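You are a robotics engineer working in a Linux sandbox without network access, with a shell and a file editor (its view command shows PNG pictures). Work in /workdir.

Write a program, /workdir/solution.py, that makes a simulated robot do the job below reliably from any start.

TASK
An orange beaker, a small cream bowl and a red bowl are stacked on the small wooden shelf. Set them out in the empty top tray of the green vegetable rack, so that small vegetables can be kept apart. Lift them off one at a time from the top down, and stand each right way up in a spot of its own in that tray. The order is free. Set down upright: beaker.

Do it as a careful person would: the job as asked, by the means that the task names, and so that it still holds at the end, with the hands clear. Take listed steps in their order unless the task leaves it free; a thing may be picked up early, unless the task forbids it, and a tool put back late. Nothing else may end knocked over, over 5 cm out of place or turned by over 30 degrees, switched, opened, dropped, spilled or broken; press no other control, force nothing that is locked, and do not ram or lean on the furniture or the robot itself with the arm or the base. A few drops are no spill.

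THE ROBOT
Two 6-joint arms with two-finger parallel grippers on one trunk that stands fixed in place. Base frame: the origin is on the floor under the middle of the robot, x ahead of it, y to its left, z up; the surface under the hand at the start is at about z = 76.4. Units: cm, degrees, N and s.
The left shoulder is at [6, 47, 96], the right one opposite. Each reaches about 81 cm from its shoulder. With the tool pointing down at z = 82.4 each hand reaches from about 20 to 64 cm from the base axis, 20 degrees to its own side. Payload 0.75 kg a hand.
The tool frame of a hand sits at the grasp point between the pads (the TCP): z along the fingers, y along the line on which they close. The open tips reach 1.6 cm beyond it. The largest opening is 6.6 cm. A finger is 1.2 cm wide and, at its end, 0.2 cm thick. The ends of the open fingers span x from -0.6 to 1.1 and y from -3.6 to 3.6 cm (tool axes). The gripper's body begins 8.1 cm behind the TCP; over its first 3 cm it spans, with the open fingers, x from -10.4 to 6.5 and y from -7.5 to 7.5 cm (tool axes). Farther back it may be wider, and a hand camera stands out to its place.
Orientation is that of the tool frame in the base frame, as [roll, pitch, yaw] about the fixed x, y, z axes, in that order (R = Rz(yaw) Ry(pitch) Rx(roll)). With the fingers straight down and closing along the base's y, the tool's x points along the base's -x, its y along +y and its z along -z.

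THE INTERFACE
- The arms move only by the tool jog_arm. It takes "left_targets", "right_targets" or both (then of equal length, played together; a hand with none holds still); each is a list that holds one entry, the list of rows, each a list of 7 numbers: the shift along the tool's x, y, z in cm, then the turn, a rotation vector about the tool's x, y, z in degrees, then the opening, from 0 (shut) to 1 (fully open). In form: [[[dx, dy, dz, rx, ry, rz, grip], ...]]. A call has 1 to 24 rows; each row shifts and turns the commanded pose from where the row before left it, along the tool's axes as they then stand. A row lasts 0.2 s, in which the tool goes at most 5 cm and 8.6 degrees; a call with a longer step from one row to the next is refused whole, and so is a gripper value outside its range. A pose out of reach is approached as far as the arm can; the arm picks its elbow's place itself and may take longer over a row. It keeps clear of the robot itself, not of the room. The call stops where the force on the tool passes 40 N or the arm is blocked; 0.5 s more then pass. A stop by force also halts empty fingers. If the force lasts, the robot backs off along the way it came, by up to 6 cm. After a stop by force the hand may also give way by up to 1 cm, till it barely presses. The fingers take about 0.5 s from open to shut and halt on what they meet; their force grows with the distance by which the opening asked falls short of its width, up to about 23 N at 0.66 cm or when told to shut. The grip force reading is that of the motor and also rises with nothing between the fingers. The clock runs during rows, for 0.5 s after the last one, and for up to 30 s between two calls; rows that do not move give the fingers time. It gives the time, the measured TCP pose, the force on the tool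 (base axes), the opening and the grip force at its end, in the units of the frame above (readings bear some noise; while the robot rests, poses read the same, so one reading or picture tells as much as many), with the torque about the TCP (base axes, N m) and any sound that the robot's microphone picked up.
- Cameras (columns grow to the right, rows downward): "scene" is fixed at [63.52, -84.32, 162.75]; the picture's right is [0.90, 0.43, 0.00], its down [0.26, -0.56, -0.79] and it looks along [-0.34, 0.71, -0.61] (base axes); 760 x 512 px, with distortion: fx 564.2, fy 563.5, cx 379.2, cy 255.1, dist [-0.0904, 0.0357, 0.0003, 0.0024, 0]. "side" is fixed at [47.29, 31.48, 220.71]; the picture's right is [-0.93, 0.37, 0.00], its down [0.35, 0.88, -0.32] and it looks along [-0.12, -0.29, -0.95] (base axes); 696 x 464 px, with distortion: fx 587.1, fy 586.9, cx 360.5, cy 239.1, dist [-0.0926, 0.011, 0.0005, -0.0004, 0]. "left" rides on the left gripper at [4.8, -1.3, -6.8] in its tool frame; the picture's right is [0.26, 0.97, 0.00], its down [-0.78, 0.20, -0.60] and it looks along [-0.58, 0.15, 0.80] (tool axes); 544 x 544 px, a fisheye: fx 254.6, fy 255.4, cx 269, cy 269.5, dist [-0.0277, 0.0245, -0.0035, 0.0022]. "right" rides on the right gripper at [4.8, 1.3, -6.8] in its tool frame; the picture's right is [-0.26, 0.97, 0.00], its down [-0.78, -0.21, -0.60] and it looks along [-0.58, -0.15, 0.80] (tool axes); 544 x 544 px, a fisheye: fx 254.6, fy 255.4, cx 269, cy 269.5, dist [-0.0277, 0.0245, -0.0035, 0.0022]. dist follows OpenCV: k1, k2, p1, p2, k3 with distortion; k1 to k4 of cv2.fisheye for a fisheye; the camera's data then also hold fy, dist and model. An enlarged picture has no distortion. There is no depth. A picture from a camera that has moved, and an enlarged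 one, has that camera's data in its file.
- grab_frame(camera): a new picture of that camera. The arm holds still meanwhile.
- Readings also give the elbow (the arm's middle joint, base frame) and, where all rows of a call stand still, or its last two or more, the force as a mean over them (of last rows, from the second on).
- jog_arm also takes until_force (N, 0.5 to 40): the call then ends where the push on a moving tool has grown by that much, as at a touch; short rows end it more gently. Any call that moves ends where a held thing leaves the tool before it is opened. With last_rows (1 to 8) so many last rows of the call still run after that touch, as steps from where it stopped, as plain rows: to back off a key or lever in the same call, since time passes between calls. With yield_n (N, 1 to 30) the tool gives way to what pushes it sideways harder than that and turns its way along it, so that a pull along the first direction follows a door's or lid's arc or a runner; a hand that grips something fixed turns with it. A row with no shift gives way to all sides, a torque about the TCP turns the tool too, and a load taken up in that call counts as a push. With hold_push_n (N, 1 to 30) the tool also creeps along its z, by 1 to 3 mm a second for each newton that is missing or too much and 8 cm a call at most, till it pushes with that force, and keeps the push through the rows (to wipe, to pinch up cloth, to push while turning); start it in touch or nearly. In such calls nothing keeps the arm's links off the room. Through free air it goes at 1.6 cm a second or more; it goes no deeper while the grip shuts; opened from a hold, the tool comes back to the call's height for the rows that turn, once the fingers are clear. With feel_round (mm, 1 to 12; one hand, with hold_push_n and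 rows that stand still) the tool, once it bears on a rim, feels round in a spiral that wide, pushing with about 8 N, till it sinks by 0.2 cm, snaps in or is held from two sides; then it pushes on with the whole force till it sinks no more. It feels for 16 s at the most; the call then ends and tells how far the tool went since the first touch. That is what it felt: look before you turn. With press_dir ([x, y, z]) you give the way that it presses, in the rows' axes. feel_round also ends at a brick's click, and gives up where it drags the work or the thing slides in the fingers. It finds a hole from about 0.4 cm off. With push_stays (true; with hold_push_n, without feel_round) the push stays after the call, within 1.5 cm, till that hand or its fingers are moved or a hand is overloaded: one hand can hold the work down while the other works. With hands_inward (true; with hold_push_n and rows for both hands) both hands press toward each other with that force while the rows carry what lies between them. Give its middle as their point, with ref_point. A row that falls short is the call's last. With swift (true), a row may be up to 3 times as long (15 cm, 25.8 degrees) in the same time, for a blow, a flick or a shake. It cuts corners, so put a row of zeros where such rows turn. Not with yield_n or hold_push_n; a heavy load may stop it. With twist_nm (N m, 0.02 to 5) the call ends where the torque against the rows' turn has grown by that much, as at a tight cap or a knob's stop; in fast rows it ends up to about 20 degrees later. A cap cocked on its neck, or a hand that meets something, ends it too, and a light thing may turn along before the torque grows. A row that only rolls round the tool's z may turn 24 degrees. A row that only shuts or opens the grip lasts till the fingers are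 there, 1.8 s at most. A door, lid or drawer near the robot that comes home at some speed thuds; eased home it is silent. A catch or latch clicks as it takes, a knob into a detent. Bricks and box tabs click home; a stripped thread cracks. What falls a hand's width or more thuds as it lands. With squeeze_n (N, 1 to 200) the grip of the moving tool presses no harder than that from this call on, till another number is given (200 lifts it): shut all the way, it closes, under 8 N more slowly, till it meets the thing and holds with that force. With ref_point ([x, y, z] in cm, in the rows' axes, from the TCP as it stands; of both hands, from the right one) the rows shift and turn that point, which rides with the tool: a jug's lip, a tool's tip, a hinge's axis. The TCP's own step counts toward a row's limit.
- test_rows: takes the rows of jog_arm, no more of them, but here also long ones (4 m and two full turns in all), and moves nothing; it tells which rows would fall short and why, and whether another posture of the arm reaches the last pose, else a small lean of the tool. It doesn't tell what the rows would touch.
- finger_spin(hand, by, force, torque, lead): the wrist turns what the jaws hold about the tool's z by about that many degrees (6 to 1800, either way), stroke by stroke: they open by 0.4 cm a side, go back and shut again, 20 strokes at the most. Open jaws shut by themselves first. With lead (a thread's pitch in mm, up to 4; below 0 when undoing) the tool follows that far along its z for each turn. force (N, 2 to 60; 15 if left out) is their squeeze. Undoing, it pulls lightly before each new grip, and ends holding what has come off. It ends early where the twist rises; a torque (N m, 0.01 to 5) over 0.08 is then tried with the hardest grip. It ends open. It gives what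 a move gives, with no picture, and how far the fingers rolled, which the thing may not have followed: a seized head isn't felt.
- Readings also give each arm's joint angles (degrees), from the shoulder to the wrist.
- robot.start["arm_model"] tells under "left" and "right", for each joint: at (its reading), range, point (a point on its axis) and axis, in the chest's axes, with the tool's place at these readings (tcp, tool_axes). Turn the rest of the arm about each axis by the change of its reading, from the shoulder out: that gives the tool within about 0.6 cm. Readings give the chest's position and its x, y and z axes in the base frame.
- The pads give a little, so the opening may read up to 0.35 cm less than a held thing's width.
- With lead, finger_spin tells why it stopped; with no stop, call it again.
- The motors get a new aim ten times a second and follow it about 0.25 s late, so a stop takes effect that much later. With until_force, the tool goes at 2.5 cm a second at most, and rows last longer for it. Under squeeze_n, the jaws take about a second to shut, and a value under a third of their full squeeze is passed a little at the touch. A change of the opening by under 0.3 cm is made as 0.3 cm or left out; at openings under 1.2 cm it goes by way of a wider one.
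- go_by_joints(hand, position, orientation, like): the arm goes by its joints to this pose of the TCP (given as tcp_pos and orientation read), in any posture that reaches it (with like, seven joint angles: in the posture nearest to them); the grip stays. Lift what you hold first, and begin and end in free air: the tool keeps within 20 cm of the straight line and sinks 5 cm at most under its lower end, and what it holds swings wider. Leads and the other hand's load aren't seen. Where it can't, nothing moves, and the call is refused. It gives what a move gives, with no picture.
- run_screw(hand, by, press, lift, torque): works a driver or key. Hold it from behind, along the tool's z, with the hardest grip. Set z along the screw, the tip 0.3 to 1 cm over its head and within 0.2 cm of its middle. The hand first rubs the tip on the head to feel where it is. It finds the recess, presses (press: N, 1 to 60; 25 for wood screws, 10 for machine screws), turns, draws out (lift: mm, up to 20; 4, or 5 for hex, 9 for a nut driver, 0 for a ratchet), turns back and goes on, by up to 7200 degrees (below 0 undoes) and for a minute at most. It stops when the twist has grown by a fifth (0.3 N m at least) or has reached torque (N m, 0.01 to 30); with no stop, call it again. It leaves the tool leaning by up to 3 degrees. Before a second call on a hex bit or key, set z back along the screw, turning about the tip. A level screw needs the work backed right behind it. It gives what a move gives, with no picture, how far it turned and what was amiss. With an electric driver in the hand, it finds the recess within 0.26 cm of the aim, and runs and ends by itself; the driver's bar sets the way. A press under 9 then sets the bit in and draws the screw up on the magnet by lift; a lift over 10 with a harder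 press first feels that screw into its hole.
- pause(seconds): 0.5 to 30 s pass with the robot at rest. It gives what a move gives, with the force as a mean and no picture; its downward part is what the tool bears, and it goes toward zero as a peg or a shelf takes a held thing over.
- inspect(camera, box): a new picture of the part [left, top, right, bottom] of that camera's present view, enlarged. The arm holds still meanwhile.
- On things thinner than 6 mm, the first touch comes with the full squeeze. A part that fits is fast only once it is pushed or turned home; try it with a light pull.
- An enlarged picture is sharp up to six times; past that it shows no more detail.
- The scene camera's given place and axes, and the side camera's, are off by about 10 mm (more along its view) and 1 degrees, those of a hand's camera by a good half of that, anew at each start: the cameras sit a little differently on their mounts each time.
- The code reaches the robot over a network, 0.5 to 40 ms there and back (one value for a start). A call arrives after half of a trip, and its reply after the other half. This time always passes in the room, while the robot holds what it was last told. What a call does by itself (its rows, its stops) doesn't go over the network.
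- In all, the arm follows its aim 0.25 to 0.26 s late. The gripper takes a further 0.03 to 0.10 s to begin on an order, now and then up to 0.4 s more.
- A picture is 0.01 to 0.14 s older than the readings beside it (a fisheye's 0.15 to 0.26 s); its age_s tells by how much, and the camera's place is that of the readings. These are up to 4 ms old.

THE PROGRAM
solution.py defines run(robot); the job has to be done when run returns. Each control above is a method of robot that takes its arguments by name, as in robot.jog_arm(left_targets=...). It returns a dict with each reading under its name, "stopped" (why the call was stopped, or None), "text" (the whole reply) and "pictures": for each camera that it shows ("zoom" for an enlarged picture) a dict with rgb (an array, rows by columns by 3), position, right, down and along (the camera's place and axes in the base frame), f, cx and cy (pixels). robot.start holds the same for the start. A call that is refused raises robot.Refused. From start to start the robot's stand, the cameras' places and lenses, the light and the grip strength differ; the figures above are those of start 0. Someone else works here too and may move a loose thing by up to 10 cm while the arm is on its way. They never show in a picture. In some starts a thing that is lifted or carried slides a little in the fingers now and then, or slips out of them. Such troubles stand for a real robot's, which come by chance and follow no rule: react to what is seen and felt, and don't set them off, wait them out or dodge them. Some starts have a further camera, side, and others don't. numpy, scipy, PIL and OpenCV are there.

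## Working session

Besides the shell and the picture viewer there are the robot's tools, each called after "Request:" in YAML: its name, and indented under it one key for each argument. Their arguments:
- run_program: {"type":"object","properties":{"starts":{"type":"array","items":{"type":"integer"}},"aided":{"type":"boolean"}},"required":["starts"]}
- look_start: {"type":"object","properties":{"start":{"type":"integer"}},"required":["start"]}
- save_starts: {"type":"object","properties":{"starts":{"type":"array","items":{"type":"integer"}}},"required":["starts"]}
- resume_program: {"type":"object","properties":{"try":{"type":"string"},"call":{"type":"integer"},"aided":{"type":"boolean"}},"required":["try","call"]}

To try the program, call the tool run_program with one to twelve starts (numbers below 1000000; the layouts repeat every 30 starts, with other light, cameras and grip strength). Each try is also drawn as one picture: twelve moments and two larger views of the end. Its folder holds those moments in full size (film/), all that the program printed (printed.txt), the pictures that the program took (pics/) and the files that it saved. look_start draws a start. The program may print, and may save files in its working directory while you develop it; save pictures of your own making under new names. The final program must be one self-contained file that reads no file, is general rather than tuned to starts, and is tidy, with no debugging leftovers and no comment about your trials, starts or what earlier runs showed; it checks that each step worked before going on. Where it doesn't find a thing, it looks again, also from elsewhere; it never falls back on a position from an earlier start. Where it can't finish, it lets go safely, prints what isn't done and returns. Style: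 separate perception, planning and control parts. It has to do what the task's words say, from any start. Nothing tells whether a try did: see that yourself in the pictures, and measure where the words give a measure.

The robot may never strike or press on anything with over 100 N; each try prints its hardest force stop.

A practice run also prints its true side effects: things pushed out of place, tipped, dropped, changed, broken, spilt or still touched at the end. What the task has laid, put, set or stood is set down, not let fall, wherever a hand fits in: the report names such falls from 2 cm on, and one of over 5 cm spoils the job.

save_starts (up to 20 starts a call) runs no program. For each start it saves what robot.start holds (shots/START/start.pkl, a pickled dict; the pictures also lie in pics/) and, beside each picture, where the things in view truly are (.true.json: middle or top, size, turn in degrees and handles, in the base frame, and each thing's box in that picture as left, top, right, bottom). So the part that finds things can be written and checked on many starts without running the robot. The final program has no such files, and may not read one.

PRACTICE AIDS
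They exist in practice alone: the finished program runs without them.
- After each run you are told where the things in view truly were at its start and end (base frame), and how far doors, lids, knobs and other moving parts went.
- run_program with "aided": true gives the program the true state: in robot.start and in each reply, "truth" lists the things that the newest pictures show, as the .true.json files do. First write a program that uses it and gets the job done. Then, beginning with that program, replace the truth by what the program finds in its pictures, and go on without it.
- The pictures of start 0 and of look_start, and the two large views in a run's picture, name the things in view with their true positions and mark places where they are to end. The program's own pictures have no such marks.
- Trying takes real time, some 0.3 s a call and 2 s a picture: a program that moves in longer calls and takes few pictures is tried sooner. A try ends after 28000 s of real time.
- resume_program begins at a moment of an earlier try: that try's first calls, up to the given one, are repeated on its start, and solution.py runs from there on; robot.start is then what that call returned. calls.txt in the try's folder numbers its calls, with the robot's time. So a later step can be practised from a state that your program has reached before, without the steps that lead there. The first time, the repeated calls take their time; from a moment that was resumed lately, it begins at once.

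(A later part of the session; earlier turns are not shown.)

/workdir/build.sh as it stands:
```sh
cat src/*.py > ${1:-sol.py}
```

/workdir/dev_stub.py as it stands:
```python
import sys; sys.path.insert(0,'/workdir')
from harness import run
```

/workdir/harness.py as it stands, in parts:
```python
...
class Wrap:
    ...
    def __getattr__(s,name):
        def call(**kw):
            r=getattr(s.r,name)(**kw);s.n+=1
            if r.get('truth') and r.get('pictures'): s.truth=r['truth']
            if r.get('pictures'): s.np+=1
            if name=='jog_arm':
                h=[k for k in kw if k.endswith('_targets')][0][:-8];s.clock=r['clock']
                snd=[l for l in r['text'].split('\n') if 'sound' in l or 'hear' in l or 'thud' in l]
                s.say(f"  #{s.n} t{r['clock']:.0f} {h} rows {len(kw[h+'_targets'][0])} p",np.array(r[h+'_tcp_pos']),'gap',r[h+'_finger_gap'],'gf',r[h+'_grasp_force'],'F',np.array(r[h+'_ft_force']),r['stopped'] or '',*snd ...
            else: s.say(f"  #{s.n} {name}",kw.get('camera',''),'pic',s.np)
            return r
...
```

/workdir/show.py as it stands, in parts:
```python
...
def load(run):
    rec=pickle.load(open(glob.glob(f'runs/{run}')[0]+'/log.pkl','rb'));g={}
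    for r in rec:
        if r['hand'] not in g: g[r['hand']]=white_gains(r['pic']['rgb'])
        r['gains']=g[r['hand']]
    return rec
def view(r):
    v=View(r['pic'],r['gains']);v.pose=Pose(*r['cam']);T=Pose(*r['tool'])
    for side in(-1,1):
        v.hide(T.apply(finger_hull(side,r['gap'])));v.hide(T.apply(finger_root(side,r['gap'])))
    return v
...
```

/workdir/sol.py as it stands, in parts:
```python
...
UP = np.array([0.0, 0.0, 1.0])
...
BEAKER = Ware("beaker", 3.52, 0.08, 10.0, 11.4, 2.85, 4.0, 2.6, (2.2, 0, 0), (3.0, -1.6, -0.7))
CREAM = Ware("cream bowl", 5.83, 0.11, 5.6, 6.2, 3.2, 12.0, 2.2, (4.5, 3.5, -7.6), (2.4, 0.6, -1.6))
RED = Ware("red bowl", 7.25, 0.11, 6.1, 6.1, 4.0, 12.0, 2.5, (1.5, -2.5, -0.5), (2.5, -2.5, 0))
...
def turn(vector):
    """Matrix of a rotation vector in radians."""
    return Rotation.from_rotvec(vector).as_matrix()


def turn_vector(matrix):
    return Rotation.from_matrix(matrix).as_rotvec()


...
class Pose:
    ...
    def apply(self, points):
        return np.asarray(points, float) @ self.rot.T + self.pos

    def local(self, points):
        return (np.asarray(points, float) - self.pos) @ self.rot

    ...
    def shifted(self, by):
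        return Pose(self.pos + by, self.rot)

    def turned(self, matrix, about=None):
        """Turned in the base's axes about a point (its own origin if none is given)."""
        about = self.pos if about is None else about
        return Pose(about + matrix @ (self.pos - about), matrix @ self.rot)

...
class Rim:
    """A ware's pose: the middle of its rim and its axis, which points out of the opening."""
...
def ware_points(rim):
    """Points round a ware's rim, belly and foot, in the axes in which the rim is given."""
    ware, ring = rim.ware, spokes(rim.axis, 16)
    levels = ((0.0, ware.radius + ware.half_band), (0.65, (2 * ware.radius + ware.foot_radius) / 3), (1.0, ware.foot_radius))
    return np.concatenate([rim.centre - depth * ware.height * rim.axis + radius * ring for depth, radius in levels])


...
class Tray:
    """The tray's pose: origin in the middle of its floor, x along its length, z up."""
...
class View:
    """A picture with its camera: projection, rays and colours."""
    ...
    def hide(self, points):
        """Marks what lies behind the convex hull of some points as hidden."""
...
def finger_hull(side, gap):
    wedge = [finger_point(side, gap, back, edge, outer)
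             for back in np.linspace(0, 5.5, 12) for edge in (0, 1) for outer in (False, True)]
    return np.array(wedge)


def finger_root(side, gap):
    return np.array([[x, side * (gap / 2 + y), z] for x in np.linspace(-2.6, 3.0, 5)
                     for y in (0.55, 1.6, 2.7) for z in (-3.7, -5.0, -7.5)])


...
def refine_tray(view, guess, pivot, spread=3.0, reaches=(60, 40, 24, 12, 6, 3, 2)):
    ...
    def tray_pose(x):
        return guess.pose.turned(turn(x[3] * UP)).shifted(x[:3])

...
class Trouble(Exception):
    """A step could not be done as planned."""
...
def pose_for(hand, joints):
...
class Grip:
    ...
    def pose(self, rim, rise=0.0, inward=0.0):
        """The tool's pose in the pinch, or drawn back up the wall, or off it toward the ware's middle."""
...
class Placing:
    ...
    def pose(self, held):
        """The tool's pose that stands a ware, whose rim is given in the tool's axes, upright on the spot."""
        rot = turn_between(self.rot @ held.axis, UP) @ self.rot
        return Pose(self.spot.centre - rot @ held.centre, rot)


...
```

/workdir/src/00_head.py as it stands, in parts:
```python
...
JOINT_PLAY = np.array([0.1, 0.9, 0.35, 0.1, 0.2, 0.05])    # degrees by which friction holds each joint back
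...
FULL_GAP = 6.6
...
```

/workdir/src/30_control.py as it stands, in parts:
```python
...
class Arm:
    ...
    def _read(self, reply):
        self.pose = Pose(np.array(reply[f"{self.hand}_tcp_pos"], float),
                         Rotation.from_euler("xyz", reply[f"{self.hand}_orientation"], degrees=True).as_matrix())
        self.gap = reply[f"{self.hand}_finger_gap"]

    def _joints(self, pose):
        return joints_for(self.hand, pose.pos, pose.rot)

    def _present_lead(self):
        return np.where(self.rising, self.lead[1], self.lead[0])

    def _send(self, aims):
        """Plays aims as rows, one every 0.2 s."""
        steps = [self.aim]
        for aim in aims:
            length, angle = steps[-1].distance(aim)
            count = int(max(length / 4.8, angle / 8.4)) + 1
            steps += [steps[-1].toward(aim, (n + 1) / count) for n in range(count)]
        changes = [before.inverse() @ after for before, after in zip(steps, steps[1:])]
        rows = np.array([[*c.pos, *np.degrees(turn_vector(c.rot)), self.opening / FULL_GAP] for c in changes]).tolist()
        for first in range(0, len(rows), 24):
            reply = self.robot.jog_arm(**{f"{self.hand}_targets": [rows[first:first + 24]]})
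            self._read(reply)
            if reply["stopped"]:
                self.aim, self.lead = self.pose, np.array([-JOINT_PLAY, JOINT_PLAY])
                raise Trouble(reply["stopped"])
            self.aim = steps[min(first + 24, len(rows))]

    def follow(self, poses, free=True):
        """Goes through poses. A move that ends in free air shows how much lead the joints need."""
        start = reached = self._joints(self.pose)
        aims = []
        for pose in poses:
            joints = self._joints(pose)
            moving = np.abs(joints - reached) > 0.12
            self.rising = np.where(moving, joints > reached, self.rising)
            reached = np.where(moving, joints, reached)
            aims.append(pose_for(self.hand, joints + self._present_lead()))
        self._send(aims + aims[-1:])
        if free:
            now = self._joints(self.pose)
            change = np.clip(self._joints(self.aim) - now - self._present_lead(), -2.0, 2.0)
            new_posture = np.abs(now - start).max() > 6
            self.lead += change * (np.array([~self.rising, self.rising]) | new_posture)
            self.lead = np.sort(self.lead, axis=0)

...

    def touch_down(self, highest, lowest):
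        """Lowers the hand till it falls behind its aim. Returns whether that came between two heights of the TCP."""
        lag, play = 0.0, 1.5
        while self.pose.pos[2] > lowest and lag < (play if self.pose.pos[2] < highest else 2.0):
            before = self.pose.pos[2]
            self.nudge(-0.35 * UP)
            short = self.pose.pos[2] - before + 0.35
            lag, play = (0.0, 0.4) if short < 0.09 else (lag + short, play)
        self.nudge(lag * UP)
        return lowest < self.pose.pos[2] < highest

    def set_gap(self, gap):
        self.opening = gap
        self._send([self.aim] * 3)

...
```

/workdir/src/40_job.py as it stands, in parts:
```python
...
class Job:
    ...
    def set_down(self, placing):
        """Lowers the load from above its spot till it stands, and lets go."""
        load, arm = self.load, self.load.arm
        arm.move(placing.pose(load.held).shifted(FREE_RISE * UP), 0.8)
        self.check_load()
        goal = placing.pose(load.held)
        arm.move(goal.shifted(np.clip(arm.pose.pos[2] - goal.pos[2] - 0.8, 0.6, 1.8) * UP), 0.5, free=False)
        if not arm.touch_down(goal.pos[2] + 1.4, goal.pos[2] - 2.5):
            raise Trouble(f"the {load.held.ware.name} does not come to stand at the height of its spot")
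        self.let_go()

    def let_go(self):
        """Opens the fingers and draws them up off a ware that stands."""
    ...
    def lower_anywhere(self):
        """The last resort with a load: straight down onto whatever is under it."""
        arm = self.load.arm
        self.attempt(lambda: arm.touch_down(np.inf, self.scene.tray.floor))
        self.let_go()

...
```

Request:
run_program:
  starts: [37]

```text
start 37: the program ran to its end; ended at 190 s after 169 calls; force stops 0; side effects: none; picture: runs/016_start37/film.png
truly, at the start (base frame, cm): beaker middle [39.0, 23.0, 92.9], turned -90.0 degrees; top vegetable tray top [42.0, -21.0, 76.4], turned -90.0 degrees; enamel bowl middle [39.0, 23.0, 90.0], turned -90.0 degrees; enamel bowl middle [39.0, 23.0, 89.5], turned -90.0 degrees; meter key enter middle [53.6, 32.5, 125.4], slid to -0.0 (shut 0.0, open 0.3); orange lantern button middle [37.6, 46.0, 104.9], slid to -0.0 (shut 0.0, open 0.3); kitchen light switch middle [57.8, 20.0, 130.0], turned to 50.0 degrees (shut 0.0, open 50.0); rechargeable lantern middle [42.0, 46.0, 111.8], turned -90.0 degrees; meter key nine middle [53.6, 32.5, 129.1], slid to -0.0 (shut 0.0, open 0.3); green lantern button middle [50.1, 30.5, 89.5], slid to -0.0 (shut 0.0, open 0.3); rechargeable lantern middle [54.5, 30.5, 96.4], turned -90.0 degrees; meter key six middle [53.6, 32.5, 132.8], slid to -0.0 (shut 0.0, open 0.3); meter key three middle [53.6, 32.5, 136.5], slid to -0.0 (shut 0.0, open 0.3); galley light switch middle [57.8, 20.0, 142.0], turned to 50.0 degrees (shut 0.0, open 50.0)
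truly, at the end (base frame, cm): beaker middle [41.9, -40.6, 81.4], turned -143.0 degrees; top vegetable tray top [42.0, -21.0, 76.4], turned -90.0 degrees; enamel bowl middle [41.8, -24.0, 79.2], turned -174.0 degrees; enamel bowl middle [45.4, -6.9, 79.4], turned -143.0 degrees; orange lantern button middle [37.6, 46.0, 104.9], slid to -0.0 (shut 0.0, open 0.3); rechargeable lantern middle [42.0, 46.0, 111.8], turned -90.0 degrees; meter key enter middle [53.6, 32.5, 125.4], slid to -0.0 (shut 0.0, open 0.3); meter key nine middle [53.6, 32.5, 129.1], slid to -0.0 (shut 0.0, open 0.3); meter key six middle [53.6, 32.5, 132.8], slid to -0.0 (shut 0.0, open 0.3); meter key three middle [53.6, 32.5, 136.5], slid to -0.0 (shut 0.0, open 0.3); green lantern button middle [50.1, 30.5, 89.5], slid to -0.0 (shut 0.0, open 0.3); kitchen light switch middle [57.8, 20.0, 130.0], turned to 50.0 degrees (shut 0.0, open 50.0); rechargeable lantern middle [54.5, 30.5, 96.4], turned -90.0 degrees
truly, parts that move: meter key enter slides from 0 (shut) to 3 (open) mm: -0 at the start, -0 to -0 on the way, -0 at the end; orange lantern button slides from 0 (shut) to 3 (open) mm: -0 at the start, -0 to -0 on the way, -0 at the end; kitchen light switch turns from 0 (shut) to 50 (open) degrees: 50 at the start, 50 to 50 on the way, 50 at the end; meter key nine slides from 0 (shut) to 3 (open) mm: -0 at the start, -0 to -0 on the way, -0 at the end; green lantern button slides from 0 (shut) to 3 (open) mm: -0 at the start, -0 to -0 on the way, -0 at the end; meter key six slides from 0 (shut) to 3 (open) mm: -0 at the start, -0 to -0 on the way, -0 at the end; meter key three slides from 0 (shut) to 3 (open) mm: -0 at the start, -0 to -0 on the way, -0 at the end; galley light switch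 turns from 0 (shut) to 50 (open) degrees: 50 at the start, 50 to 50 on the way, 50 at the end
Done.
```

```bash
cd /workdir && grep -n "rows 1 \|PLAN\|PUT\|RIM red\|TRAY" runs/015_start26/log.txt | tail -40 | cut -c1-230; echo; grep -n -B14 -A3 "#17[0-9] .*rows 1 " runs/015_start26/log.txt | head -40 | cut -c1-200
```

```text
194:  #107 t129 left rows 1 p [36.33 -6.85 81.25] gap 0.23 gf 30.2 F [ 0.4 -0.5  4.2] 
204:PLAN cream bowl Grip(hand='right', azimuth=255, lean=0)
217:   TRAY [ 41.51 -26.99  76.47] 90.3 [-1.06  0.53  0.  ] 102.4
220:   RIM red bowl NONE [38.9, 18.0, 89.5]
224:   RIM red bowl [38.25 18.03 93.04] tilt 3.5 sup 0.97 ext 0.97 pinch [ 5.84  3.66 19.03] [ 0.06  0.03 -1.  ] true [38.9 18.  89.5] tilt 0
225:PLAN cream bowl Grip(hand='right', azimuth=75, lean=0)
251:PUT (array([ 41.53, -31.49,  82.07]), 0.98)
256:   TRAY [ 41.51 -26.94  76.42] 90.4 [-0.7  -0.07  0.  ] 2.4
264:  #140 t182 right rows 1 p [ 40.84 -25.98  82.9 ] gap 0.21 gf 30.0 F [2.8 0.8 4.3] 
265:  #141 t183 right rows 1 p [ 40.85 -25.97  82.45] gap 0.21 gf 30.2 F [1.3 1.6 4. ] 
266:  #142 t184 right rows 1 p [ 40.85 -26.02  82.15] gap 0.21 gf 29.5 F [2.  1.  4.8] 
267:  #143 t184 right rows 1 p [ 40.83 -25.98  81.72] gap 0.21 gf 29.9 F [0.3 0.  4.4] 
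268:  #144 t185 right rows 1 p [ 40.88 -25.95  81.41] gap 0.21 gf 29.8 F [1.7 0.6 4.6] 
269:  #145 t186 right rows 1 p [ 40.88 -25.92  81.24] gap 0.21 gf 29.5 F [0.8 0.5 7.3] 
270:  #146 t187 right rows 1 p [ 40.89 -25.84  81.17] gap 0.21 gf 29.9 F [ 2.5  3.2 12.1] 
271:  #147 t187 right rows 1 p [ 40.88 -25.84  81.16] gap 0.23 gf 29.6 F [3.9 3.4 6.3] 
281:PLAN red bowl Grip(hand='left', azimuth=210, lean=10)
287:   RIM red bowl [38.4  18.08 92.41] tilt 3.0 sup 1.00 ext 0.78 pinch [ 0.51 -1.47  6.85] [ 0.11  0.25 -0.96] true [38.9 18.  89.5] tilt 0
291:   RIM red bowl [38.55 18.05 92.31] tilt 2.7 sup 0.97 ext 0.64 pinch [0.52 0.24 2.74] [ 0.19  0.2  -0.96] true [38.9 18.  89.5] tilt 0
303:   RIM red bowl [38.74 18.14 92.31] tilt 2.6 sup 1.00 ext 0.62 pinch [ 0.38  0.21 -0.87] [ 0.17  0.21 -0.96] true [38.9 18.  89.5] tilt 0
306:   RIM red bowl [38.35 18.7  92.01] tilt 1.5 sup 0.88 ext 0.38 pinch [ 0.46 -0.13 -0.22] [ 0.17  0.16 -0.97] true [38.4 18.1 89.6] tilt 1
310:   RIM red bowl [38.24 18.57 94.24] tilt 7.0 sup 0.97 ext 0.50 pinch [ 0.4  -0.16 -0.93] [ 0.17  0.28 -0.94] true [38.2 18.3 91.5] tilt 4
314:   RIM red bowl [38.28 18.55 95.62] tilt 7.0 sup 0.97 ext 0.50 pinch [ 0.4  -0.15 -0.96] [ 0.17  0.28 -0.94] true [38.2 18.3 92.8] tilt 4
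316:   TRAY [ 41.66 -26.4   76.46] 90.0 [-0.38  0.26  0.  ] 96.8
319:PUT (array([ 43.15, -12.9 ,  82.56]), 0.55)
324:   RIM red bowl [ 41.34 -10.26  91.11] tilt 0.3 sup 0.98 ext 0.51 pinch [ 0.42 -0.15 -0.92] [ 0.18  0.29 -0.94] true [ 41.4 -10.7  88.3] tilt 2
325:   TRAY [ 41.51 -25.41  76.38] 88.6 [-0.14 -1.23  0.  ] 25.6
331:   RIM red bowl [ 43.48 -12.26  85.5 ] tilt 0.3 sup 0.95 ext 0.49 pinch [ 0.42 -0.15 -0.9 ] [ 0.17  0.29 -0.94] true [ 43.5 -12.7  82.7] tilt 2
334:  #177 t223 left rows 1 p [40.47 -5.28 82.99] gap 0.23 gf 30.2 F [ 4.2 -5.5 -2.5] 
335:  #178 t224 left rows 1 p [40.51 -5.38 82.96] gap 0.23 gf 30.3 F [  6.8 -11.7  -1.1] 
336:  #179 t225 left rows 1 p [40.55 -5.44 82.82] gap 0.23 gf 29.6 F [  9.3 -14.8   0.1] 
337:  #180 t225 left rows 1 p [40.55 -5.49 82.75] gap 0.23 gf 30.0 F [  7.1 -12.    1. ] 
338:  #181 t226 left rows 1 p [40.58 -5.55 82.68] gap 0.23 gf 29.9 F [  5.8 -10.3   2.3] 
339:  #182 t227 left rows 1 p [40.61 -5.56 82.55] gap 0.23 gf 30.2 F [ 5.4 -8.9  2.4] 
340:  #183 t228 left rows 1 p [40.46 -5.25 82.64] gap 0.23 gf 30.2 F [-6.6 10.  -5.1] 
342:   RIM red bowl [ 43.19 -11.66  83.47] tilt 0.6 sup 0.92 ext 0.47 pinch [ 0.41 -0.15 -0.88] [ 0.17  0.29 -0.94] true [ 43.1 -12.1  80.6] tilt 1
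345:   RIM red bowl [ 43.5  -11.53  82.3 ] tilt 1.7 sup 0.93 ext 0.63 pinch [ 0.36 -0.46  0.2 ] [ 0.19  0.29 -0.94] true [ 43.4 -12.   79.4] tilt 0
349:   RIM red bowl [ 43.29 -11.48  82.4 ] tilt 1.9 sup 0.97 ext 0.73 pinch [ 0.4  -1.26  4.68] [ 0.19  0.28 -0.94] true [ 43.4 -12.   79.4] tilt 0
353:   TRAY [ 41.62 -26.3   76.45] 90.0 [-0.25  0.33  0.  ] 98.4
356:   RIM red bowl [ 43.05 -12.47  82.63] tilt 0.1 sup 0.99 ext 0.99 pinch [ 0.85  7.16 27.8 ] [-0.13  0.01 -0.99] true [ 43.4 -12.   79.4] tilt 0

320-  #171 t217 left rows 24 p [36.39 -0.05 92.51] gap 0.23 gf 30.1 F [-10.9  17.1  -1. ] 
321-  #172 t218 left rows 6 p [38.7  -3.86 90.2 ] gap 0.23 gf 30.1 F [-11.7  18.2  -1.1] 
322-        err [-0.06 -0.02 -0.03] 0.5 lead [-0.87  1.21 -1.88 -0.57] elbow 58
323-  #173 grab_frame left pic 58
324-   RIM red bowl [ 41.34 -10.26  91.11] tilt 0.3 sup 0.98 ext 0.51 pinch [ 0.42 -0.15 -0.92] [ 0.18  0.29 -0.94] true [ 41.4 -10.7  88.3] tilt 2
325-   TRAY [ 41.51 -25.41  76.38] 88.6 [-0.14 -1.23  0.  ] 25.6
326-   RIM beaker NONE [42.4, -45.6, 81.4]
327-   RIM cream bowl NONE [41.7, -31.3, 79.2]
328-  #174 t221 left rows 9 p [40.83 -5.8  84.59] gap 0.23 gf 30.2 F [-14.8  23.9  -1.1] 
329-        err [ 0.19 -0.15  0.  ] 0.2 lead [-1.48  0.6  -0.73  0.58] elbow 50
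330-  #175 grab_frame left pic 59
331-   RIM red bowl [ 43.48 -12.26  85.5 ] tilt 0.3 sup 0.95 ext 0.49 pinch [ 0.42 -0.15 -0.9 ] [ 0.17  0.29 -0.94] true [ 43.5 -12.7  82.7] tilt 2
332-  #176 t222 left rows 4 p [40.45 -5.25 82.96] gap 0.23 gf 29.9 F [  6.6 -11.2  -3.9] 
333-        err [-0.18  0.39 -0.44] 0.9 lead [-1.48  0.6  -0.73  0.58] elbow 53
334:  #177 t223 left rows 1 p [40.47 -5.28 82.99] gap 0.23 gf 30.2 F [ 4.2 -5.5 -2.5] 
335:  #178 t224 left rows 1 p [40.51 -5.38 82.96] gap 0.23 gf 30.3 F [  6.8 -11.7  -1.1] 
336:  #179 t225 left rows 1 p [40.55 -5.44 82.82] gap 0.23 gf 29.6 F [  9.3 -14.8   0.1] 
337-  #180 t225 left rows 1 p [40.55 -5.49 82.75] gap 0.23 gf 30.0 F [  7.1 -12.    1. ] 
338-  #181 t226 left rows 1 p [40.58 -5.55 82.68] gap 0.23 gf 29.9 F [  5.8 -10.3   2.3] 
339-  #182 t227 left rows 1 p [40.61 -5.56 82.55] gap 0.23 gf 30.2 F [ 5.4 -8.9  2.4] 
```

```bash
cd /workdir && cp solution.py final_v0.py && cat > solution.py <<'EOF'
import numpy as np
from scipy.spatial.transform import Rotation
def run(robot):
    h='left'
    s=robot.start
    R=Rotation.from_euler('xyz',s[h+'_orientation'],degrees=True).as_matrix()
    print(s[h+'_tcp_pos'])
    d=(R.T@np.array([0,0,-1.0])).tolist()
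    for n in (6,6,6,6):
        r=robot.jog_arm(**{h+'_targets':[[[0,0,0,0,0,0,0]]*n]},hold_push_n=2,press_dir=d)
        print(r['text'][:900])
        g=robot.grab_frame(camera=h)
        print([(t['centre'],t['tilt']) for t in g['truth'] if t['name']=='enamel bowl'])
    print([k for k in r])
EOF
```

```text
(no output)
```

Request:
resume_program:
  try: "015_start26"
  call: 175
  aided: true

```text
start 26: the program ran to its end; ended at 228 s after 8 calls; force stops 0; side effects: bowl is still touched; picture: runs/017_start26/film.png
truly, at the start (base frame, cm): beaker middle [39.0, 18.0, 92.9], turned -90.0 degrees; top vegetable tray top [42.0, -26.0, 76.4], turned -90.0 degrees; enamel bowl middle [39.0, 18.0, 90.0], turned -90.0 degrees; enamel bowl middle [39.0, 18.0, 89.5], turned -90.0 degrees; kitchen light switch middle [57.8, 15.0, 130.0], turned to 50.0 degrees (shut 0.0, open 50.0); meter key enter middle [53.6, 27.5, 125.4], slid to -0.0 (shut 0.0, open 0.3); meter key nine middle [53.6, 27.5, 129.1], slid to -0.0 (shut 0.0, open 0.3); orange lantern button middle [37.6, 41.0, 104.9], slid to -0.0 (shut 0.0, open 0.3); green lantern button middle [50.1, 25.5, 89.5], slid to -0.0 (shut 0.0, open 0.3); meter key zero middle [53.6, 31.0, 125.4], slid to -0.0 (shut 0.0, open 0.3); rechargeable lantern middle [42.0, 41.0, 111.8], turned -90.0 degrees; rechargeable lantern middle [54.5, 25.5, 96.4], turned -90.0 degrees; meter key six middle [53.6, 27.5, 132.8], slid to -0.0 (shut 0.0, open 0.3); meter key eight middle [53.6, 31.0, 129.1], slid to -0.0 (shut 0.0, open 0.3); meter key clear middle [53.6, 34.5, 125.4], slid to -0.0 (shut 0.0, open 0.3); meter key three middle [53.6, 27.5, 136.5], slid to -0.0 (shut 0.0, open 0.3)
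truly, at the end (base frame, cm): beaker middle [42.4, -45.6, 81.4], turned 167.0 degrees; top vegetable tray top [42.0, -26.0, 76.4], turned -90.0 degrees; enamel bowl middle [41.7, -31.3, 79.2], turned -165.0 degrees; enamel bowl middle [43.7, -13.1, 79.6], turned 170.0 degrees; green lantern button middle [50.1, 25.5, 89.5], slid to -0.0 (shut 0.0, open 0.3); onion middle [33.3, -12.8, 47.2], turned 117.0 degrees; rechargeable lantern middle [54.5, 25.5, 96.4], turned -90.0 degrees
truly, parts that move: kitchen light switch turns from 0 (shut) to 50 (open) degrees: 50 at the start, 50 to 50 on the way, 50 at the end; meter key enter slides from 0 (shut) to 3 (open) mm: -0 at the start, -0 to -0 on the way, -0 at the end; meter key nine slides from 0 (shut) to 3 (open) mm: -0 at the start, -0 to -0 on the way, -0 at the end; orange lantern button slides from 0 (shut) to 3 (open) mm: -0 at the start, -0 to -0 on the way, -0 at the end; green lantern button slides from 0 (shut) to 3 (open) mm: -0 at the start, -0 to -0 on the way, -0 at the end; meter key zero slides from 0 (shut) to 3 (open) mm: -0 at the start, -0 to -0 on the way, -0 at the end; meter key six slides from 0 (shut) to 3 (open) mm: -0 at the start, -0 to -0 on the way, -0 at the end; meter key eight slides from 0 (shut) to 3 (open) mm: -0 at the start, -0 to -0 on the way, -0 at the end
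0, 3.1, 0.0, 78.7, -3.7, 91.5, 32.0]
right_elbow: [12.39, -42.99, 125.59]
left joints allow a turn about the tool's z of: [70.0, -270.0]
chest position: [-0.0, -0.03, 96.0]
chest axes: [[1.0, 0.0, 0.0], [0.0, 1.0, 0.0], [0.0, 0.0, 1.0]]
[([41.7, -31.3, 79.2], 0), ([43.6, -13.0, 80.3], 2)]
clock: 226.4
left_tcp_pos: [41.07, -6.21, 81.39]
left_orientation: [162.0, -10.4, 17.6]
left_ft_force: [-0.6, -0.4, 6.7]
left_mean force: [1.11, -2.61, 5.5]
left_torque: [0.35, 0.4, 0.03]
left_finger_gap: 0.23
left_grasp_force: 30.3
left_joint angles: [58.3, 55.1, 0.0, 50.7, -6.5, 54.2, -102.9]
left_elbow: [20.7, 23.2, 108.31]
right_tcp_pos: [40.29, -27.15, 110.12]
right_orientation: [179.6, 7.7, 179.6]
right_ft_force: [2.8, 2.5, -0.4]
right_mean force: [3.54, 1.84, -0.37]
right_torque: [0.04, -0.09, 0.05]
right_finger_gap: 6.6
right_grasp_force: 0.2
right_joint angles: [32.0, 3.1, 0.0, 78.7, -3.7, 91.5, 32.0]
right_elbow: [12.39, -42.99, 125.59]
left joints allow a turn about the tool's z of: [70.0, -270.0]
chest position: [-0.0, -0.03, 96.0]
chest axes: [[1.0, 0.0, 0.0], [0.0, 1.0, 0.0], [0.0, 0.0, 1.0]]
[([41.7, -31.3, 79.2], 0), ([43.7, -13.1, 79.6], 3)]
clock: 228.2
left_tcp_pos: [41.08, -6.2, 81.35]
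left_orientation: [162.0, -10.4, 17.7]
left_ft_force: [-3.6, 4.8, 7.0]
left_mean force: [-2.0, 2.92, 6.61]
left_torque: [0.01, 0.2, -0.05]
left_finger_gap: 0.23
left_grasp_force: 29.7
left_joint angles: [58.2, 55.2, 0.0, 50.8, -6.5, 54.1, -102.9]
left_elbow: [20.7, 23.2, 108.18]
right_tcp_pos: [40.29, -27.15, 110.14]
right_orientation: [179.5, 7.8, 179.6]
right_ft_force: [2.5, 1.0, 0.7]
right_mean force: [3.64, 1.96, -0.3]
right_torque: [0.01, -0.07, 0.02]
right_finger_gap: 6.6
right_grasp_force: 0.0
right_joint angles: [32.0, 3.1, 0.0, 78.7, -3.7, 91.5, 32.0]
right_elbow: [12.39, -42.99, 125.59]
left joints allow a turn about the tool's z of: [70.0, -270.0]
chest position: [-0.01, -0.03, 96.0]
chest axes: [[1.0, 0.0, 0.0001], [0.0, 1.0, 0.0], [-0.0001, 0.0, 1.0]]
[([41.7, -31.3, 79.2], 0), ([43.7, -13.1, 79.6], 3)]
['stopped', 'text', 'clock', 'left_tcp_pos', 'left_orientation', 'left_ft_force', 'left_mean force', 'left_torque', 'left_finger_gap', 'left_grasp_force', 'left_joint angles', 'left_elbow', 'right_tcp_pos', 'right_orientation', 'right_ft_force', 'right_mean force', 'right_torque', 'right_finger_gap', 'right_grasp_force', 'right_joint angles', 'right_elbow', "left joints allow a turn about the tool's z of", 'chest position', 'chest axes', 'truth', 'pictures']
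```

```bash
cd /workdir && grep -v "right_\|chest\|joint\|elbow" runs/017_start26/printed.txt
```

```text
[40.83, -5.79, 84.58]
clock: 222.8
left_tcp_pos: [40.98, -6.04, 83.65]
left_orientation: [162.5, -10.3, 17.6]
left_ft_force: [1.4, -2.7, 3.5]
left_mean force: [-3.66, 4.56, 3.54]
left_torque: [0.5, 0.29, 0.03]
left_finger_gap: 0.23
left_grasp_force: 30.6
[([41.7, -31.3, 79.2], 0), ([43.6, -12.9, 81.8], 2)]
clock: 224.6
left_tcp_pos: [40.95, -6.07, 82.21]
left_orientation: [162.5, -10.3, 17.5]
left_ft_force: [1.7, -4.7, 4.4]
left_mean force: [1.78, -3.94, 4.5]
left_torque: [0.47, 0.38, 0.06]
left_finger_gap: 0.23
left_grasp_force: 29.9
[([41.7, -31.3, 79.2], 0), ([43.6, -13.0, 80.3], 2)]
clock: 226.4
left_tcp_pos: [41.07, -6.21, 81.39]
left_orientation: [162.0, -10.4, 17.6]
left_ft_force: [-0.6, -0.4, 6.7]
left_mean force: [1.11, -2.61, 5.5]
left_torque: [0.35, 0.4, 0.03]
left_finger_gap: 0.23
left_grasp_force: 30.3
[([41.7, -31.3, 79.2], 0), ([43.7, -13.1, 79.6], 3)]
clock: 228.2
left_tcp_pos: [41.08, -6.2, 81.35]
left_orientation: [162.0, -10.4, 17.7]
left_ft_force: [-3.6, 4.8, 7.0]
left_mean force: [-2.0, 2.92, 6.61]
left_torque: [0.01, 0.2, -0.05]
left_finger_gap: 0.23
left_grasp_force: 29.7
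[([41.7, -31.3, 79.2], 0), ([43.7, -13.1, 79.6], 3)]
```

```bash
cd /workdir && cat > spot.py <<'EOF'
# in-hand tray fits: ware's place in the tray as estimated without / with the fit, against the truth
import glob,re,sys,numpy as np
H={'beaker':10,'cream':5.6,'red':6.1}
E=[]
for f in sorted(glob.glob('runs/'+sys.argv[1]+'/log.txt')):
    L=[re.sub(r' +',' ',l).replace('[ ','[') for l in open(f)]
    s=int(f.split('start')[1].split('/')[0]);y0=(13,23,18)[s%3]
    V=lambda t:np.array(t.split(),float)
    prev=None;hand=None
    for i,l in enumerate(L):
        if 'grab_frame' in l: hand=l.split()[2]
        m=re.match(r' TRAY \[(.*?)\] (\S+) \[(.*?)\] (\S+)',l)
        if not m: continue
        cur=(V(m.group(1)),float(m.group(2)));n=float(m.group(4))
        r=re.match(r' RIM (\w+)[a-z ]*\[(.*?)\].*true \[(.*?)\]',L[i-1])
        if r:
            est=V(r.group(2));true=V(r.group(3))+[0,0,H[r.group(1)]/2]-[42,y0-44,76.4]
            def loc(t):
                a=np.radians(t[1]-90);d=est-t[0];return np.array([np.cos(a)*d[0]+np.sin(a)*d[1],-np.sin(a)*d[0]+np.cos(a)*d[1],d[2]])
            a,b=loc(prev)-true,loc(cur)-true
            E.append((hand=='left',n,*a,*b))
            if n>20 and hand=='left': print(f[5:16],hand[0],r.group(1)[:3],'len %3.0f'%n,'without',np.round(a,1),'with',np.round(b,1),'yaw %.1f'%(cur[1]-prev[1]),m.group(3))
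            if n<=20: continue
        prev=cur
E=np.array(E)
for left in (1,0):
  for good in (1,0):
    e=E[(E[:,0]==left)&((E[:,1]>20)==good)]
    if len(e): print('left' if left else 'right','fit used' if good else 'unused',len(e),'rms without',np.sqrt((e[:,2:5]**2).mean(0)).round(2),'max',np.abs(e[:,2:5]).max(0).round(1),'with',np.sqrt((e[:,5:]**2).mean(0)).round(2),'max',np.abs(e[:,5:]).max(0).round(1))
EOF
grep -h "true \[39" runs/015_start2[678]/log.txt | grep beaker | cut -c1-200 | head -0; for s in 26 27 28; do grep -m1 -o "true \[39[^]]*\]" runs/015_start$s/log.txt; done; python3 spot.py '01[45]*'
```

```text
true [39.  18.  92.9]
true [39.  18.  92.9]
true [39.  18.  92.9]
014_start14 l bea len  43 without [0.4 1.3 0.4] with [-0.   0.8  0.4] yaw 2.8 -2.5 2.69 0. 
014_start14 l cre len  65 without [ 0.6  0.5 -0.6] with [ 0.3 -0.1 -0.3] yaw 3.3 -1.66 0.9 0. 
014_start15 l bea len  41 without [0.5 0.4 0.4] with [ 0.8 -0.1  0.3] yaw 0.4 0.4 0.14 0. 
014_start16 l bea len  36 without [-0.3  1.3  0.5] with [-0.5  0.2  0.8] yaw 4.1 -2.83 2.78 0. 
014_start16 l cre len  26 without [ 0.8  1.4 -0.1] with [0.3 0.2 0.3] yaw 2.9 -1.95 2.47 0. 
014_start16 l red len  23 without [ 0.5  1.3 -0.1] with [0.3 0.1 0.3] yaw 3.3 -1.65 2.49 0. 
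014_start17 l bea len  40 without [0.7 1.6 0.5] with [0.2 0.3 0.3] yaw -2.3 1.6 -0.32 0. 
014_start17 l cre len  46 without [1.  1.2 0.1] with [1.  1.3 0. ] yaw -0.1 1.6 0.44 0. 
014_start18 l bea len  80 without [0.6 1.  0.1] with [-0.   0.5 -0. ] yaw -1.2 -3.99 2.64 0. 
014_start19 l bea len  38 without [0.3 2.1 0.7] with [-1.4  0.6  0.9] yaw -2.2 -2.48 -2.33 0. 
014_start19 l cre len  21 without [ 1.6  2.  -0.5] with [-0.   0.3 -0.1] yaw -1.3 -1.66 -2.15 0. 
014_start19 l red len  23 without [ 1.4  1.7 -0.7] with [ 0.3  0.6 -0.8] yaw -2.0 -2.88 -0.63 0. 
014_start20 l bea len  43 without [-0.4  1.2  0. ] with [-0.4  0.5  0.2] yaw -2.9 -0.27 -0.93 0. 
014_start21 l bea len  41 without [ 0.3 -8.5  0.5] with [ 0.3 -9.8  0.4] yaw 3.4 -1.52 3.82 0. 
014_start22 l bea len  46 without [ 0.7  5.4 -0.4] with [ 0.2  4.6 -0. ] yaw 1.5 -0.56 1.18 0. 
014_start22 l cre len  38 without [ 0.2  4.4 -0.7] with [ 0.4  4.1 -0.7] yaw 2.0 0.53 0.76 0. 
014_start23 l bea len  37 without [-0.9 -4.8  0.3] with [-0.5 -5.   0.4] yaw 1.4 -0.81 0.24 0. 
014_start23 l cre len  30 without [-0.5 -4.6 -0.2] with [-0.1 -4.8 -0.1] yaw 1.3 -0.84 0.16 0. 
014_start23 l red len  26 without [-0.4 -4.5 -0.2] with [-0.1 -4.7 -0.2] yaw 1.4 -1.2 0.15 0. 
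014_start24 l bea len  43 without [-0.2 -4.2  0.1] with [ 0.2 -5.1  0.5] yaw 4.1 0.98 0.11 0. 
014_start25 l bea len  40 without [-1.2  0.3  0.5] with [0.4 0.4 0.7] yaw 7.3 -1.73 2.82 0. 
014_start25 l red len  29 without [-0.9  0.3  0.5] with [1.  0.3 0.5] yaw 7.0 -1. 3.04 0. 
015_start18 l bea len  40 without [ 0.6  0.3 -0.5] with [-0.5 -0.2 -0.3] yaw -1.0 -2.15 1.46 0. 
015_start26 l bea len  26 without [ 0.2  1.3 -0.2] with [-0.4  0.1 -0.3] yaw -2.5 -0.53 -1.3 0. 
015_start26 l cre len  31 without [-0.   0.6 -0. ] with [ 0.2 -0.2 -0.1] yaw -1.5 0.28 -1.62 0. 
015_start26 l red len  26 without [ 0.3  0.8 -0.3] with [ 0.1 -0.2 -0.2] yaw -1.4 -0.14 -1.23 0. 
015_start27 l bea len  51 without [ 1.  -2.7 -0.3] with [ 0.8 -2.9  0.5] yaw 2.2 -0.49 -3.05 0. 
015_start27 l red len  41 without [ 2.1 -2.3 -0.9] with [ 3.  -2.5 -0.5] yaw 4.4 -1.06 0.06 0. 
015_start28 l bea len  37 without [-0.2  6.6  0.1] with [-0.5  5.  -0.2] yaw -2.3 0.13 -1.81 0. 
015_start28 l cre len  52 without [-0.3  6.2 -0. ] with [-0.2  4.8 -0.1] yaw -2.1 0.41 -1.93 0. 
015_start29 l bea len  47 without [0.4 0.1 0.4] with [-0.   0.2  0.2] yaw -3.7 3.39 0.04 0. 
015_start29 l cre len  22 without [ 0.5 -0.2  0.5] with [-0.6 -0.3  0.4] yaw -3.9 3.37 1.16 0. 
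015_start29 l red len  71 without [ 0.2 -0.3  0.4] with [-0.2 -0.3  0.3] yaw -4.3 3.16 -0.01 0. 
015_start30 l bea len  50 without [-0.9  0.2 -0. ] with [-0.  -0.1  0.2] yaw 1.8 0.41 -1.92 0. 
015_start30 l red len  22 without [-0.3  0.6 -0. ] with [0.3 0.5 0.1] yaw 2.3 1.19 -0.86 0. 
015_start31 l bea len  39 without [-0.   0.9  0.3] with [-0.1  0.2 -0. ] yaw -1.2 -0.58 1. 0. 
015_start31 l cre len  34 without [-0.1  0.7  0.2] with [-0.1  0.1 -0.2] yaw -1.1 -1.59 0.54 0. 
015_start32 l bea len  26 without [ 0.1  0.2 -0. ] with [0.1 0.2 0.1] yaw 0.1 0.99 -0.62 0. 
015_start32 l cre len  38 without [-0.1 -0.4  0.3] with [ 0.2 -0.3  0.5] yaw 0.0 2.36 -0.71 0. 
015_start33 l bea len  40 without [1.6 0.9 0.6] with [0.1 0.  0.6] yaw -4.1 0.88 -1.19 0. 
015_start34 l bea len  31 without [-0.1  0.4  0.2] with [0.1 0.1 0.2] yaw 0.2 -1.53 -1.79 0. 
015_start34 l cre len  23 without [ 0.2  0.6 -0.3] with [ 0.2  0.1 -0.4] yaw -0.1 -1.27 -0.12 0. 
015_start35 l bea len  37 without [0.1 1.1 0.2] with [0.4 1.3 0.4] yaw 1.6 1.68 -0.99 0. 
015_start35 l red len  28 without [ 0.8  1.4 -0.1] with [ 0.9 -0.2  0. ] yaw 3.0 1.59 -0.5 0. 
015_start36 l bea len  43 without [ 0.3 -0.1  0.3] with [-1.  -0.4  1.3] yaw 0.3 1.8 -6.48 0. 
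015_start36 l bea len  32 without [ 0.7 -0.2  0. ] with [-0.1 -0.2  0.2] yaw -1.0 0.68 1.2 0. 
left fit used 46 rms without [0.72 2.69 0.39] max [2.1 8.5 0.9] with [0.65 2.55 0.43] max [3.  9.8 1.3]
left unused 17 rms without [0.56 3.95 0.3 ] max [1.6 8.8 0.5] with [0.6  4.04 0.31] max [1.5 9.9 0.5]
right fit used 31 rms without [1.12 2.79 0.36] max [ 2.7 11.   0.7] with [0.56 2.55 0.38] max [1.5 9.9 1. ]
right unused 21 rms without [0.74 3.32 0.38] max [1.4 9.9 1. ] with [0.56 3.32 0.28] max [1.4 9.9 0.6]
```

```bash
cd /workdir && cat > spot2.py <<'EOF'
# offline: in-hand tray fits with the present sol.py
import glob,re,sys,pickle,os,numpy as np,sol
from sol import *
W={'beaker':BEAKER,'cream':CREAM,'red':RED}
def events():
  out=[]
  for f in sorted(glob.glob('runs/01[45]*/log.txt')):
    L=[re.sub(r' +',' ',l).replace('[ ','[') for l in open(f)]
    rec={r['n']:r for r in pickle.load(open(f.replace('log.txt','log.pkl'),'rb'))}
    y0=float(re.search(r'true \[39\. (\d+)',''.join(L)).group(1))
    V=lambda t:np.array(t.split(),float)
    prev=None
    for i,l in enumerate(L):
        if 'grab_frame' in l: n=int(l.split()[0][1:])
        m=re.match(r' TRAY \[(.*?)\] (\S+) \[(.*?)\] (\S+)',l)
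        if not m: continue
        cur=(V(m.group(1)),float(m.group(2)))
        r=re.match(r' RIM (\w+)[a-z ]*\[(.*?)\].*true \[(.*?)\]',L[i-1])
        if r:
            R=rec[n];true=V(r.group(3))+[0,0,W[r.group(1)].height/2]-[42,y0-44,76.4]
            out.append(dict(f=f[5:16],R=R,prev=prev,ware=r.group(1),true=true));continue
        prev=cur
  return out
if not os.path.exists('spot_ev.pkl'): pickle.dump(events(),open('spot_ev.pkl','wb'))
EV=pickle.load(open('spot_ev.pkl','rb'))
E=[]
for e in EV:
    R=e['R'];view=View(R['pic']);view.pose=Pose(*R['cam']);tool=Pose(*R['tool'])
    for side in (-1,1):
        view.hide(tool.apply(finger_hull(side,R['gap'])));view.hide(tool.apply(finger_root(side,R['gap'])))
    c,a=R['rims'][0][1][:2];rim=Rim(W[e['ware']],c,a);view.hide(ware_points(rim))
    t0=Tray(Pose(e['prev'][0],turn(np.radians(e['prev'][1])*UP)))
    t1,lev,n=eval(sys.argv[1])
    loc=lambda t:turn(np.radians(90)*UP)@t.pose.local(c)-e['true']
    a,b=loc(t0),loc(t1);E.append((R['hand']=='left',n,*a,*b))
    if len(sys.argv)>2 and np.abs(b[:2]).max()>1 and n>20: print(e['f'],R['n'],R['hand'],e['ware'],round(n),a.round(1),b.round(1),np.degrees(turn_vector(lev)).round(1))
E=np.array(E)
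for left in (1,0):
  for good in (1,0):
    e=E[(E[:,0]==left)&((E[:,1]>20)==good)]
    if len(e): print('left' if left else 'right','fit used' if good else 'unused',len(e),'rms without',np.sqrt((e[:,2:5]**2).mean(0)).round(2),'max',np.abs(e[:,2:5]).max(0).round(1),'with',np.sqrt((e[:,5:]**2).mean(0)).round(2),'max',np.abs(e[:,5:]).max(0).round(1))
EOF
sh build.sh; python3 spot2.py 'refine_tray(view,t0,tool.pos,1.0,(24,12,6,3,2))' v
python3 - <<'EOF'
import re
s=open('src/12_tray.py').read()
s=s.replace("guess.pose.turned(turn(x[3] * UP)).shifted(x[:3])","guess.pose.turned(turn(x[3] * UP), pivot).shifted(x[:3])")
open('src/12_tray.py','w').write(s)
EOF
sh build.sh; python3 spot2.py 'refine_tray(view,t0,tool.pos,1.0,(24,12,6,3,2))' v
```

```text
014_start17 88 left cream 42 [1.  1.2 0.1] [1.  1.3 0. ] [1.6 0.4 0. ]
014_start17 120 right cream 29 [ 0.6  1.1 -0.2] [ 0.3  1.1 -0.1] [ 0.6 -0.1  0. ]
014_start19 23 left beaker 38 [0.3 2.1 0.7] [-1.4  0.6  0.8] [-2.5 -2.4  0. ]
014_start19 57 right beaker 40 [-1.2  0.8 -0.1] [-1.  -0.3 -0.1] [ 3.2 -1.2  0. ]
014_start25 133 right cream 24 [ 1.3 -1.3 -0.5] [ 0.9 -1.4 -0. ] [-1.8 -1.4  0. ]
015_start27 23 left beaker 51 [ 1.   2.3 -0.3] [0.8 2.1 0.6] [-0.5 -3.1  0. ]
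015_start27 161 left red 41 [ 2.1  2.7 -0.9] [ 3.   2.5 -0.5] [-1.   0.1  0. ]
015_start35 24 left beaker 37 [0.1 1.1 0.2] [0.4 1.3 0.4] [ 1.7 -1.   0. ]
015_start36 24 left beaker 47 [ 0.3 -0.1  0.3] [-1.  -0.4  1.2] [ 1.6 -6.9  0. ]
left fit used 47 rms without [0.71 1.1  0.39] max [2.1 2.7 0.9] with [0.65 0.64 0.43] max [3.  2.5 1.2]
left unused 16 rms without [0.57 0.98 0.29] max [1.6 2.5 0.5] with [0.62 0.83 0.29] max [1.5 2.4 0.5]
right fit used 31 rms without [0.7  0.58 0.37] max [1.4 1.3 1. ] with [0.48 0.44 0.39] max [1.  1.4 1. ]
right unused 21 rms without [0.56 0.85 0.36] max [1.3 1.8 1.1] with [0.46 0.84 0.25] max [1.2 1.8 0.7]
014_start17 88 left cream 42 [1.  1.2 0.1] [1.  1.3 0. ] [1.6 0.5 0. ]
014_start17 120 right cream 29 [ 0.6  1.1 -0.2] [ 0.3  1.1 -0.1] [ 0.7 -0.1  0. ]
014_start19 23 left beaker 38 [0.3 2.1 0.7] [-1.4  0.7  0.9] [-2.7 -2.3  0. ]
014_start25 133 right cream 24 [ 1.3 -1.3 -0.5] [ 0.9 -1.3 -0.1] [-1.8 -1.5  0. ]
015_start27 23 left beaker 51 [ 1.   2.3 -0.3] [0.5 2.  0.4] [-0.3 -3.8  0. ]
015_start27 161 left red 48 [ 2.1  2.7 -0.9] [ 1.2  2.2 -0.5] [-0.9 -4.   0. ]
015_start35 24 left beaker 37 [0.1 1.1 0.2] [0.3 1.  0.3] [ 1.5 -1.5  0. ]
left fit used 46 rms without [0.68 1.07 0.38] max [2.1 2.7 0.9] with [0.47 0.59 0.4 ] max [1.4 2.2 1.2]
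left unused 17 rms without [0.67 1.07 0.31] max [1.6 2.5 0.5] with [0.45 0.81 0.27] max [1.4 2.4 0.5]
right fit used 31 rms without [0.7  0.58 0.37] max [1.4 1.3 1. ] with [0.4  0.42 0.37] max [0.9 1.3 0.9]
right unused 21 rms without [0.56 0.85 0.36] max [1.3 1.8 1.1] with [0.45 0.79 0.25] max [1.2 1.7 0.7]
```

```bash
cd /workdir && cp dev_stub.py solution.py && python3 - <<'EOF'
s=open('src/30_control.py').read()
a=s.index("    def touch_down(");b=s.index("    def set_gap(")
s=s[:a]+'''    def touch_down(self, lowest):
        """Lets the hand sink till what it holds bears lightly on something, or the TCP has passed a height."""
        start, sunk = self._joints(self.pose), np.inf
        while sunk > 0.5 and self.pose.pos[2] > lowest:
            before = self.pose.pos[2]
            self._play([[0.0] * 6 + [self.opening / FULL_GAP]] * 10, hold_push_n=1.5, press_dir=(-UP @ self.aim.rot).tolist())
            sunk = before - self.pose.pos[2]
        joints = self._joints(self.pose)
        self.rising = np.where(np.abs(joints - start) > 0.12, joints > start, self.rising)
        crept = pose_for(self.hand, joints + self._present_lead()).pos - self.aim.pos
        self.aim = self.aim.shifted(crept * UP)

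'''+s[b:]
old=s[s.index("        for first in range(0, len(rows), 24):"):s.index("    def follow(")]
s=s.replace(old,'''        for first in range(0, len(rows), 24):
            self._play(rows[first:first + 24])
            self.aim = steps[min(first + 24, len(rows))]

''')
s=s.replace('''    def _send(self, aims):''','''    def _play(self, rows, **options):
        reply = self.robot.jog_arm(**{f"{self.hand}_targets": [rows]}, **options)
        self._read(reply)
        if reply["stopped"]:
            self.aim, self.lead = self.pose, np.array([-JOINT_PLAY, JOINT_PLAY])
            raise Trouble(reply["stopped"])

    def _send(self, aims):''')
open('src/30_control.py','w').write(s)
s=open('src/40_job.py').read()
old=s[s.index("        goal = placing.pose(load.held)\n"):s.index("        self.let_go()\n\n    def let_go")]
s=s.replace(old,'''        height = placing.pose(load.held).pos[2]
        arm.touch_down(height - 2.5)
        if not -2.5 < arm.pose.pos[2] - height < 2.0:
            raise Trouble(f"the {load.held.ware.name} does not come to stand at the height of its spot")
''')
s=s.replace("arm.touch_down(np.inf, self.scene.tray.floor)","arm.touch_down(self.scene.tray.floor)")
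open('src/40_job.py','w').write(s)
s=open('harness.py').read()
s=s.replace("rows {len(kw[h+'_targets'][0])} p\"","rows {len(kw[h+'_targets'][0])}{' PUSH' if 'hold_push_n' in kw else ''} p\"")
open('harness.py','w').write(s)
EOF
sh build.sh; cat rel.py
```

```text
# per release: rows of the descent, true state before and after opening
import glob,re,sys,numpy as np
for f in sorted(glob.glob('runs/'+sys.argv[1]+'/log.txt')):
    L=[re.sub(r' +',' ',l).replace('[ ','[') for l in open(f) if not l.startswith('        err')]
    put=None
    for i,l in enumerate(L):
        if l.startswith('PUT'): put=re.search(r'\[(.*?)\]',l).group(1) if 'array' in l else None
        m=re.search(r'(\w+) rows 3 p .* gap 2\.[12]',l)
        if m and 'RIM' in L[i-1] and i>3 and ' rows 1 ' in L[i-3]:
            n=0
            while ' rows 1 ' in L[i-3-n]: n+=1
            tr=lambda s:(re.search(r'true (.*)',s).group(1) if 'true' in s else s.strip()[-30:])
            print(f.split('/')[1],m.group(1)[0],L[i-1].split()[1][:5],'plan',put,'steps',n,'| held',tr(L[i-1]),'| open',tr(L[i+2]),'| off',tr(L[i+5]) if i+5<len(L) else '')
```

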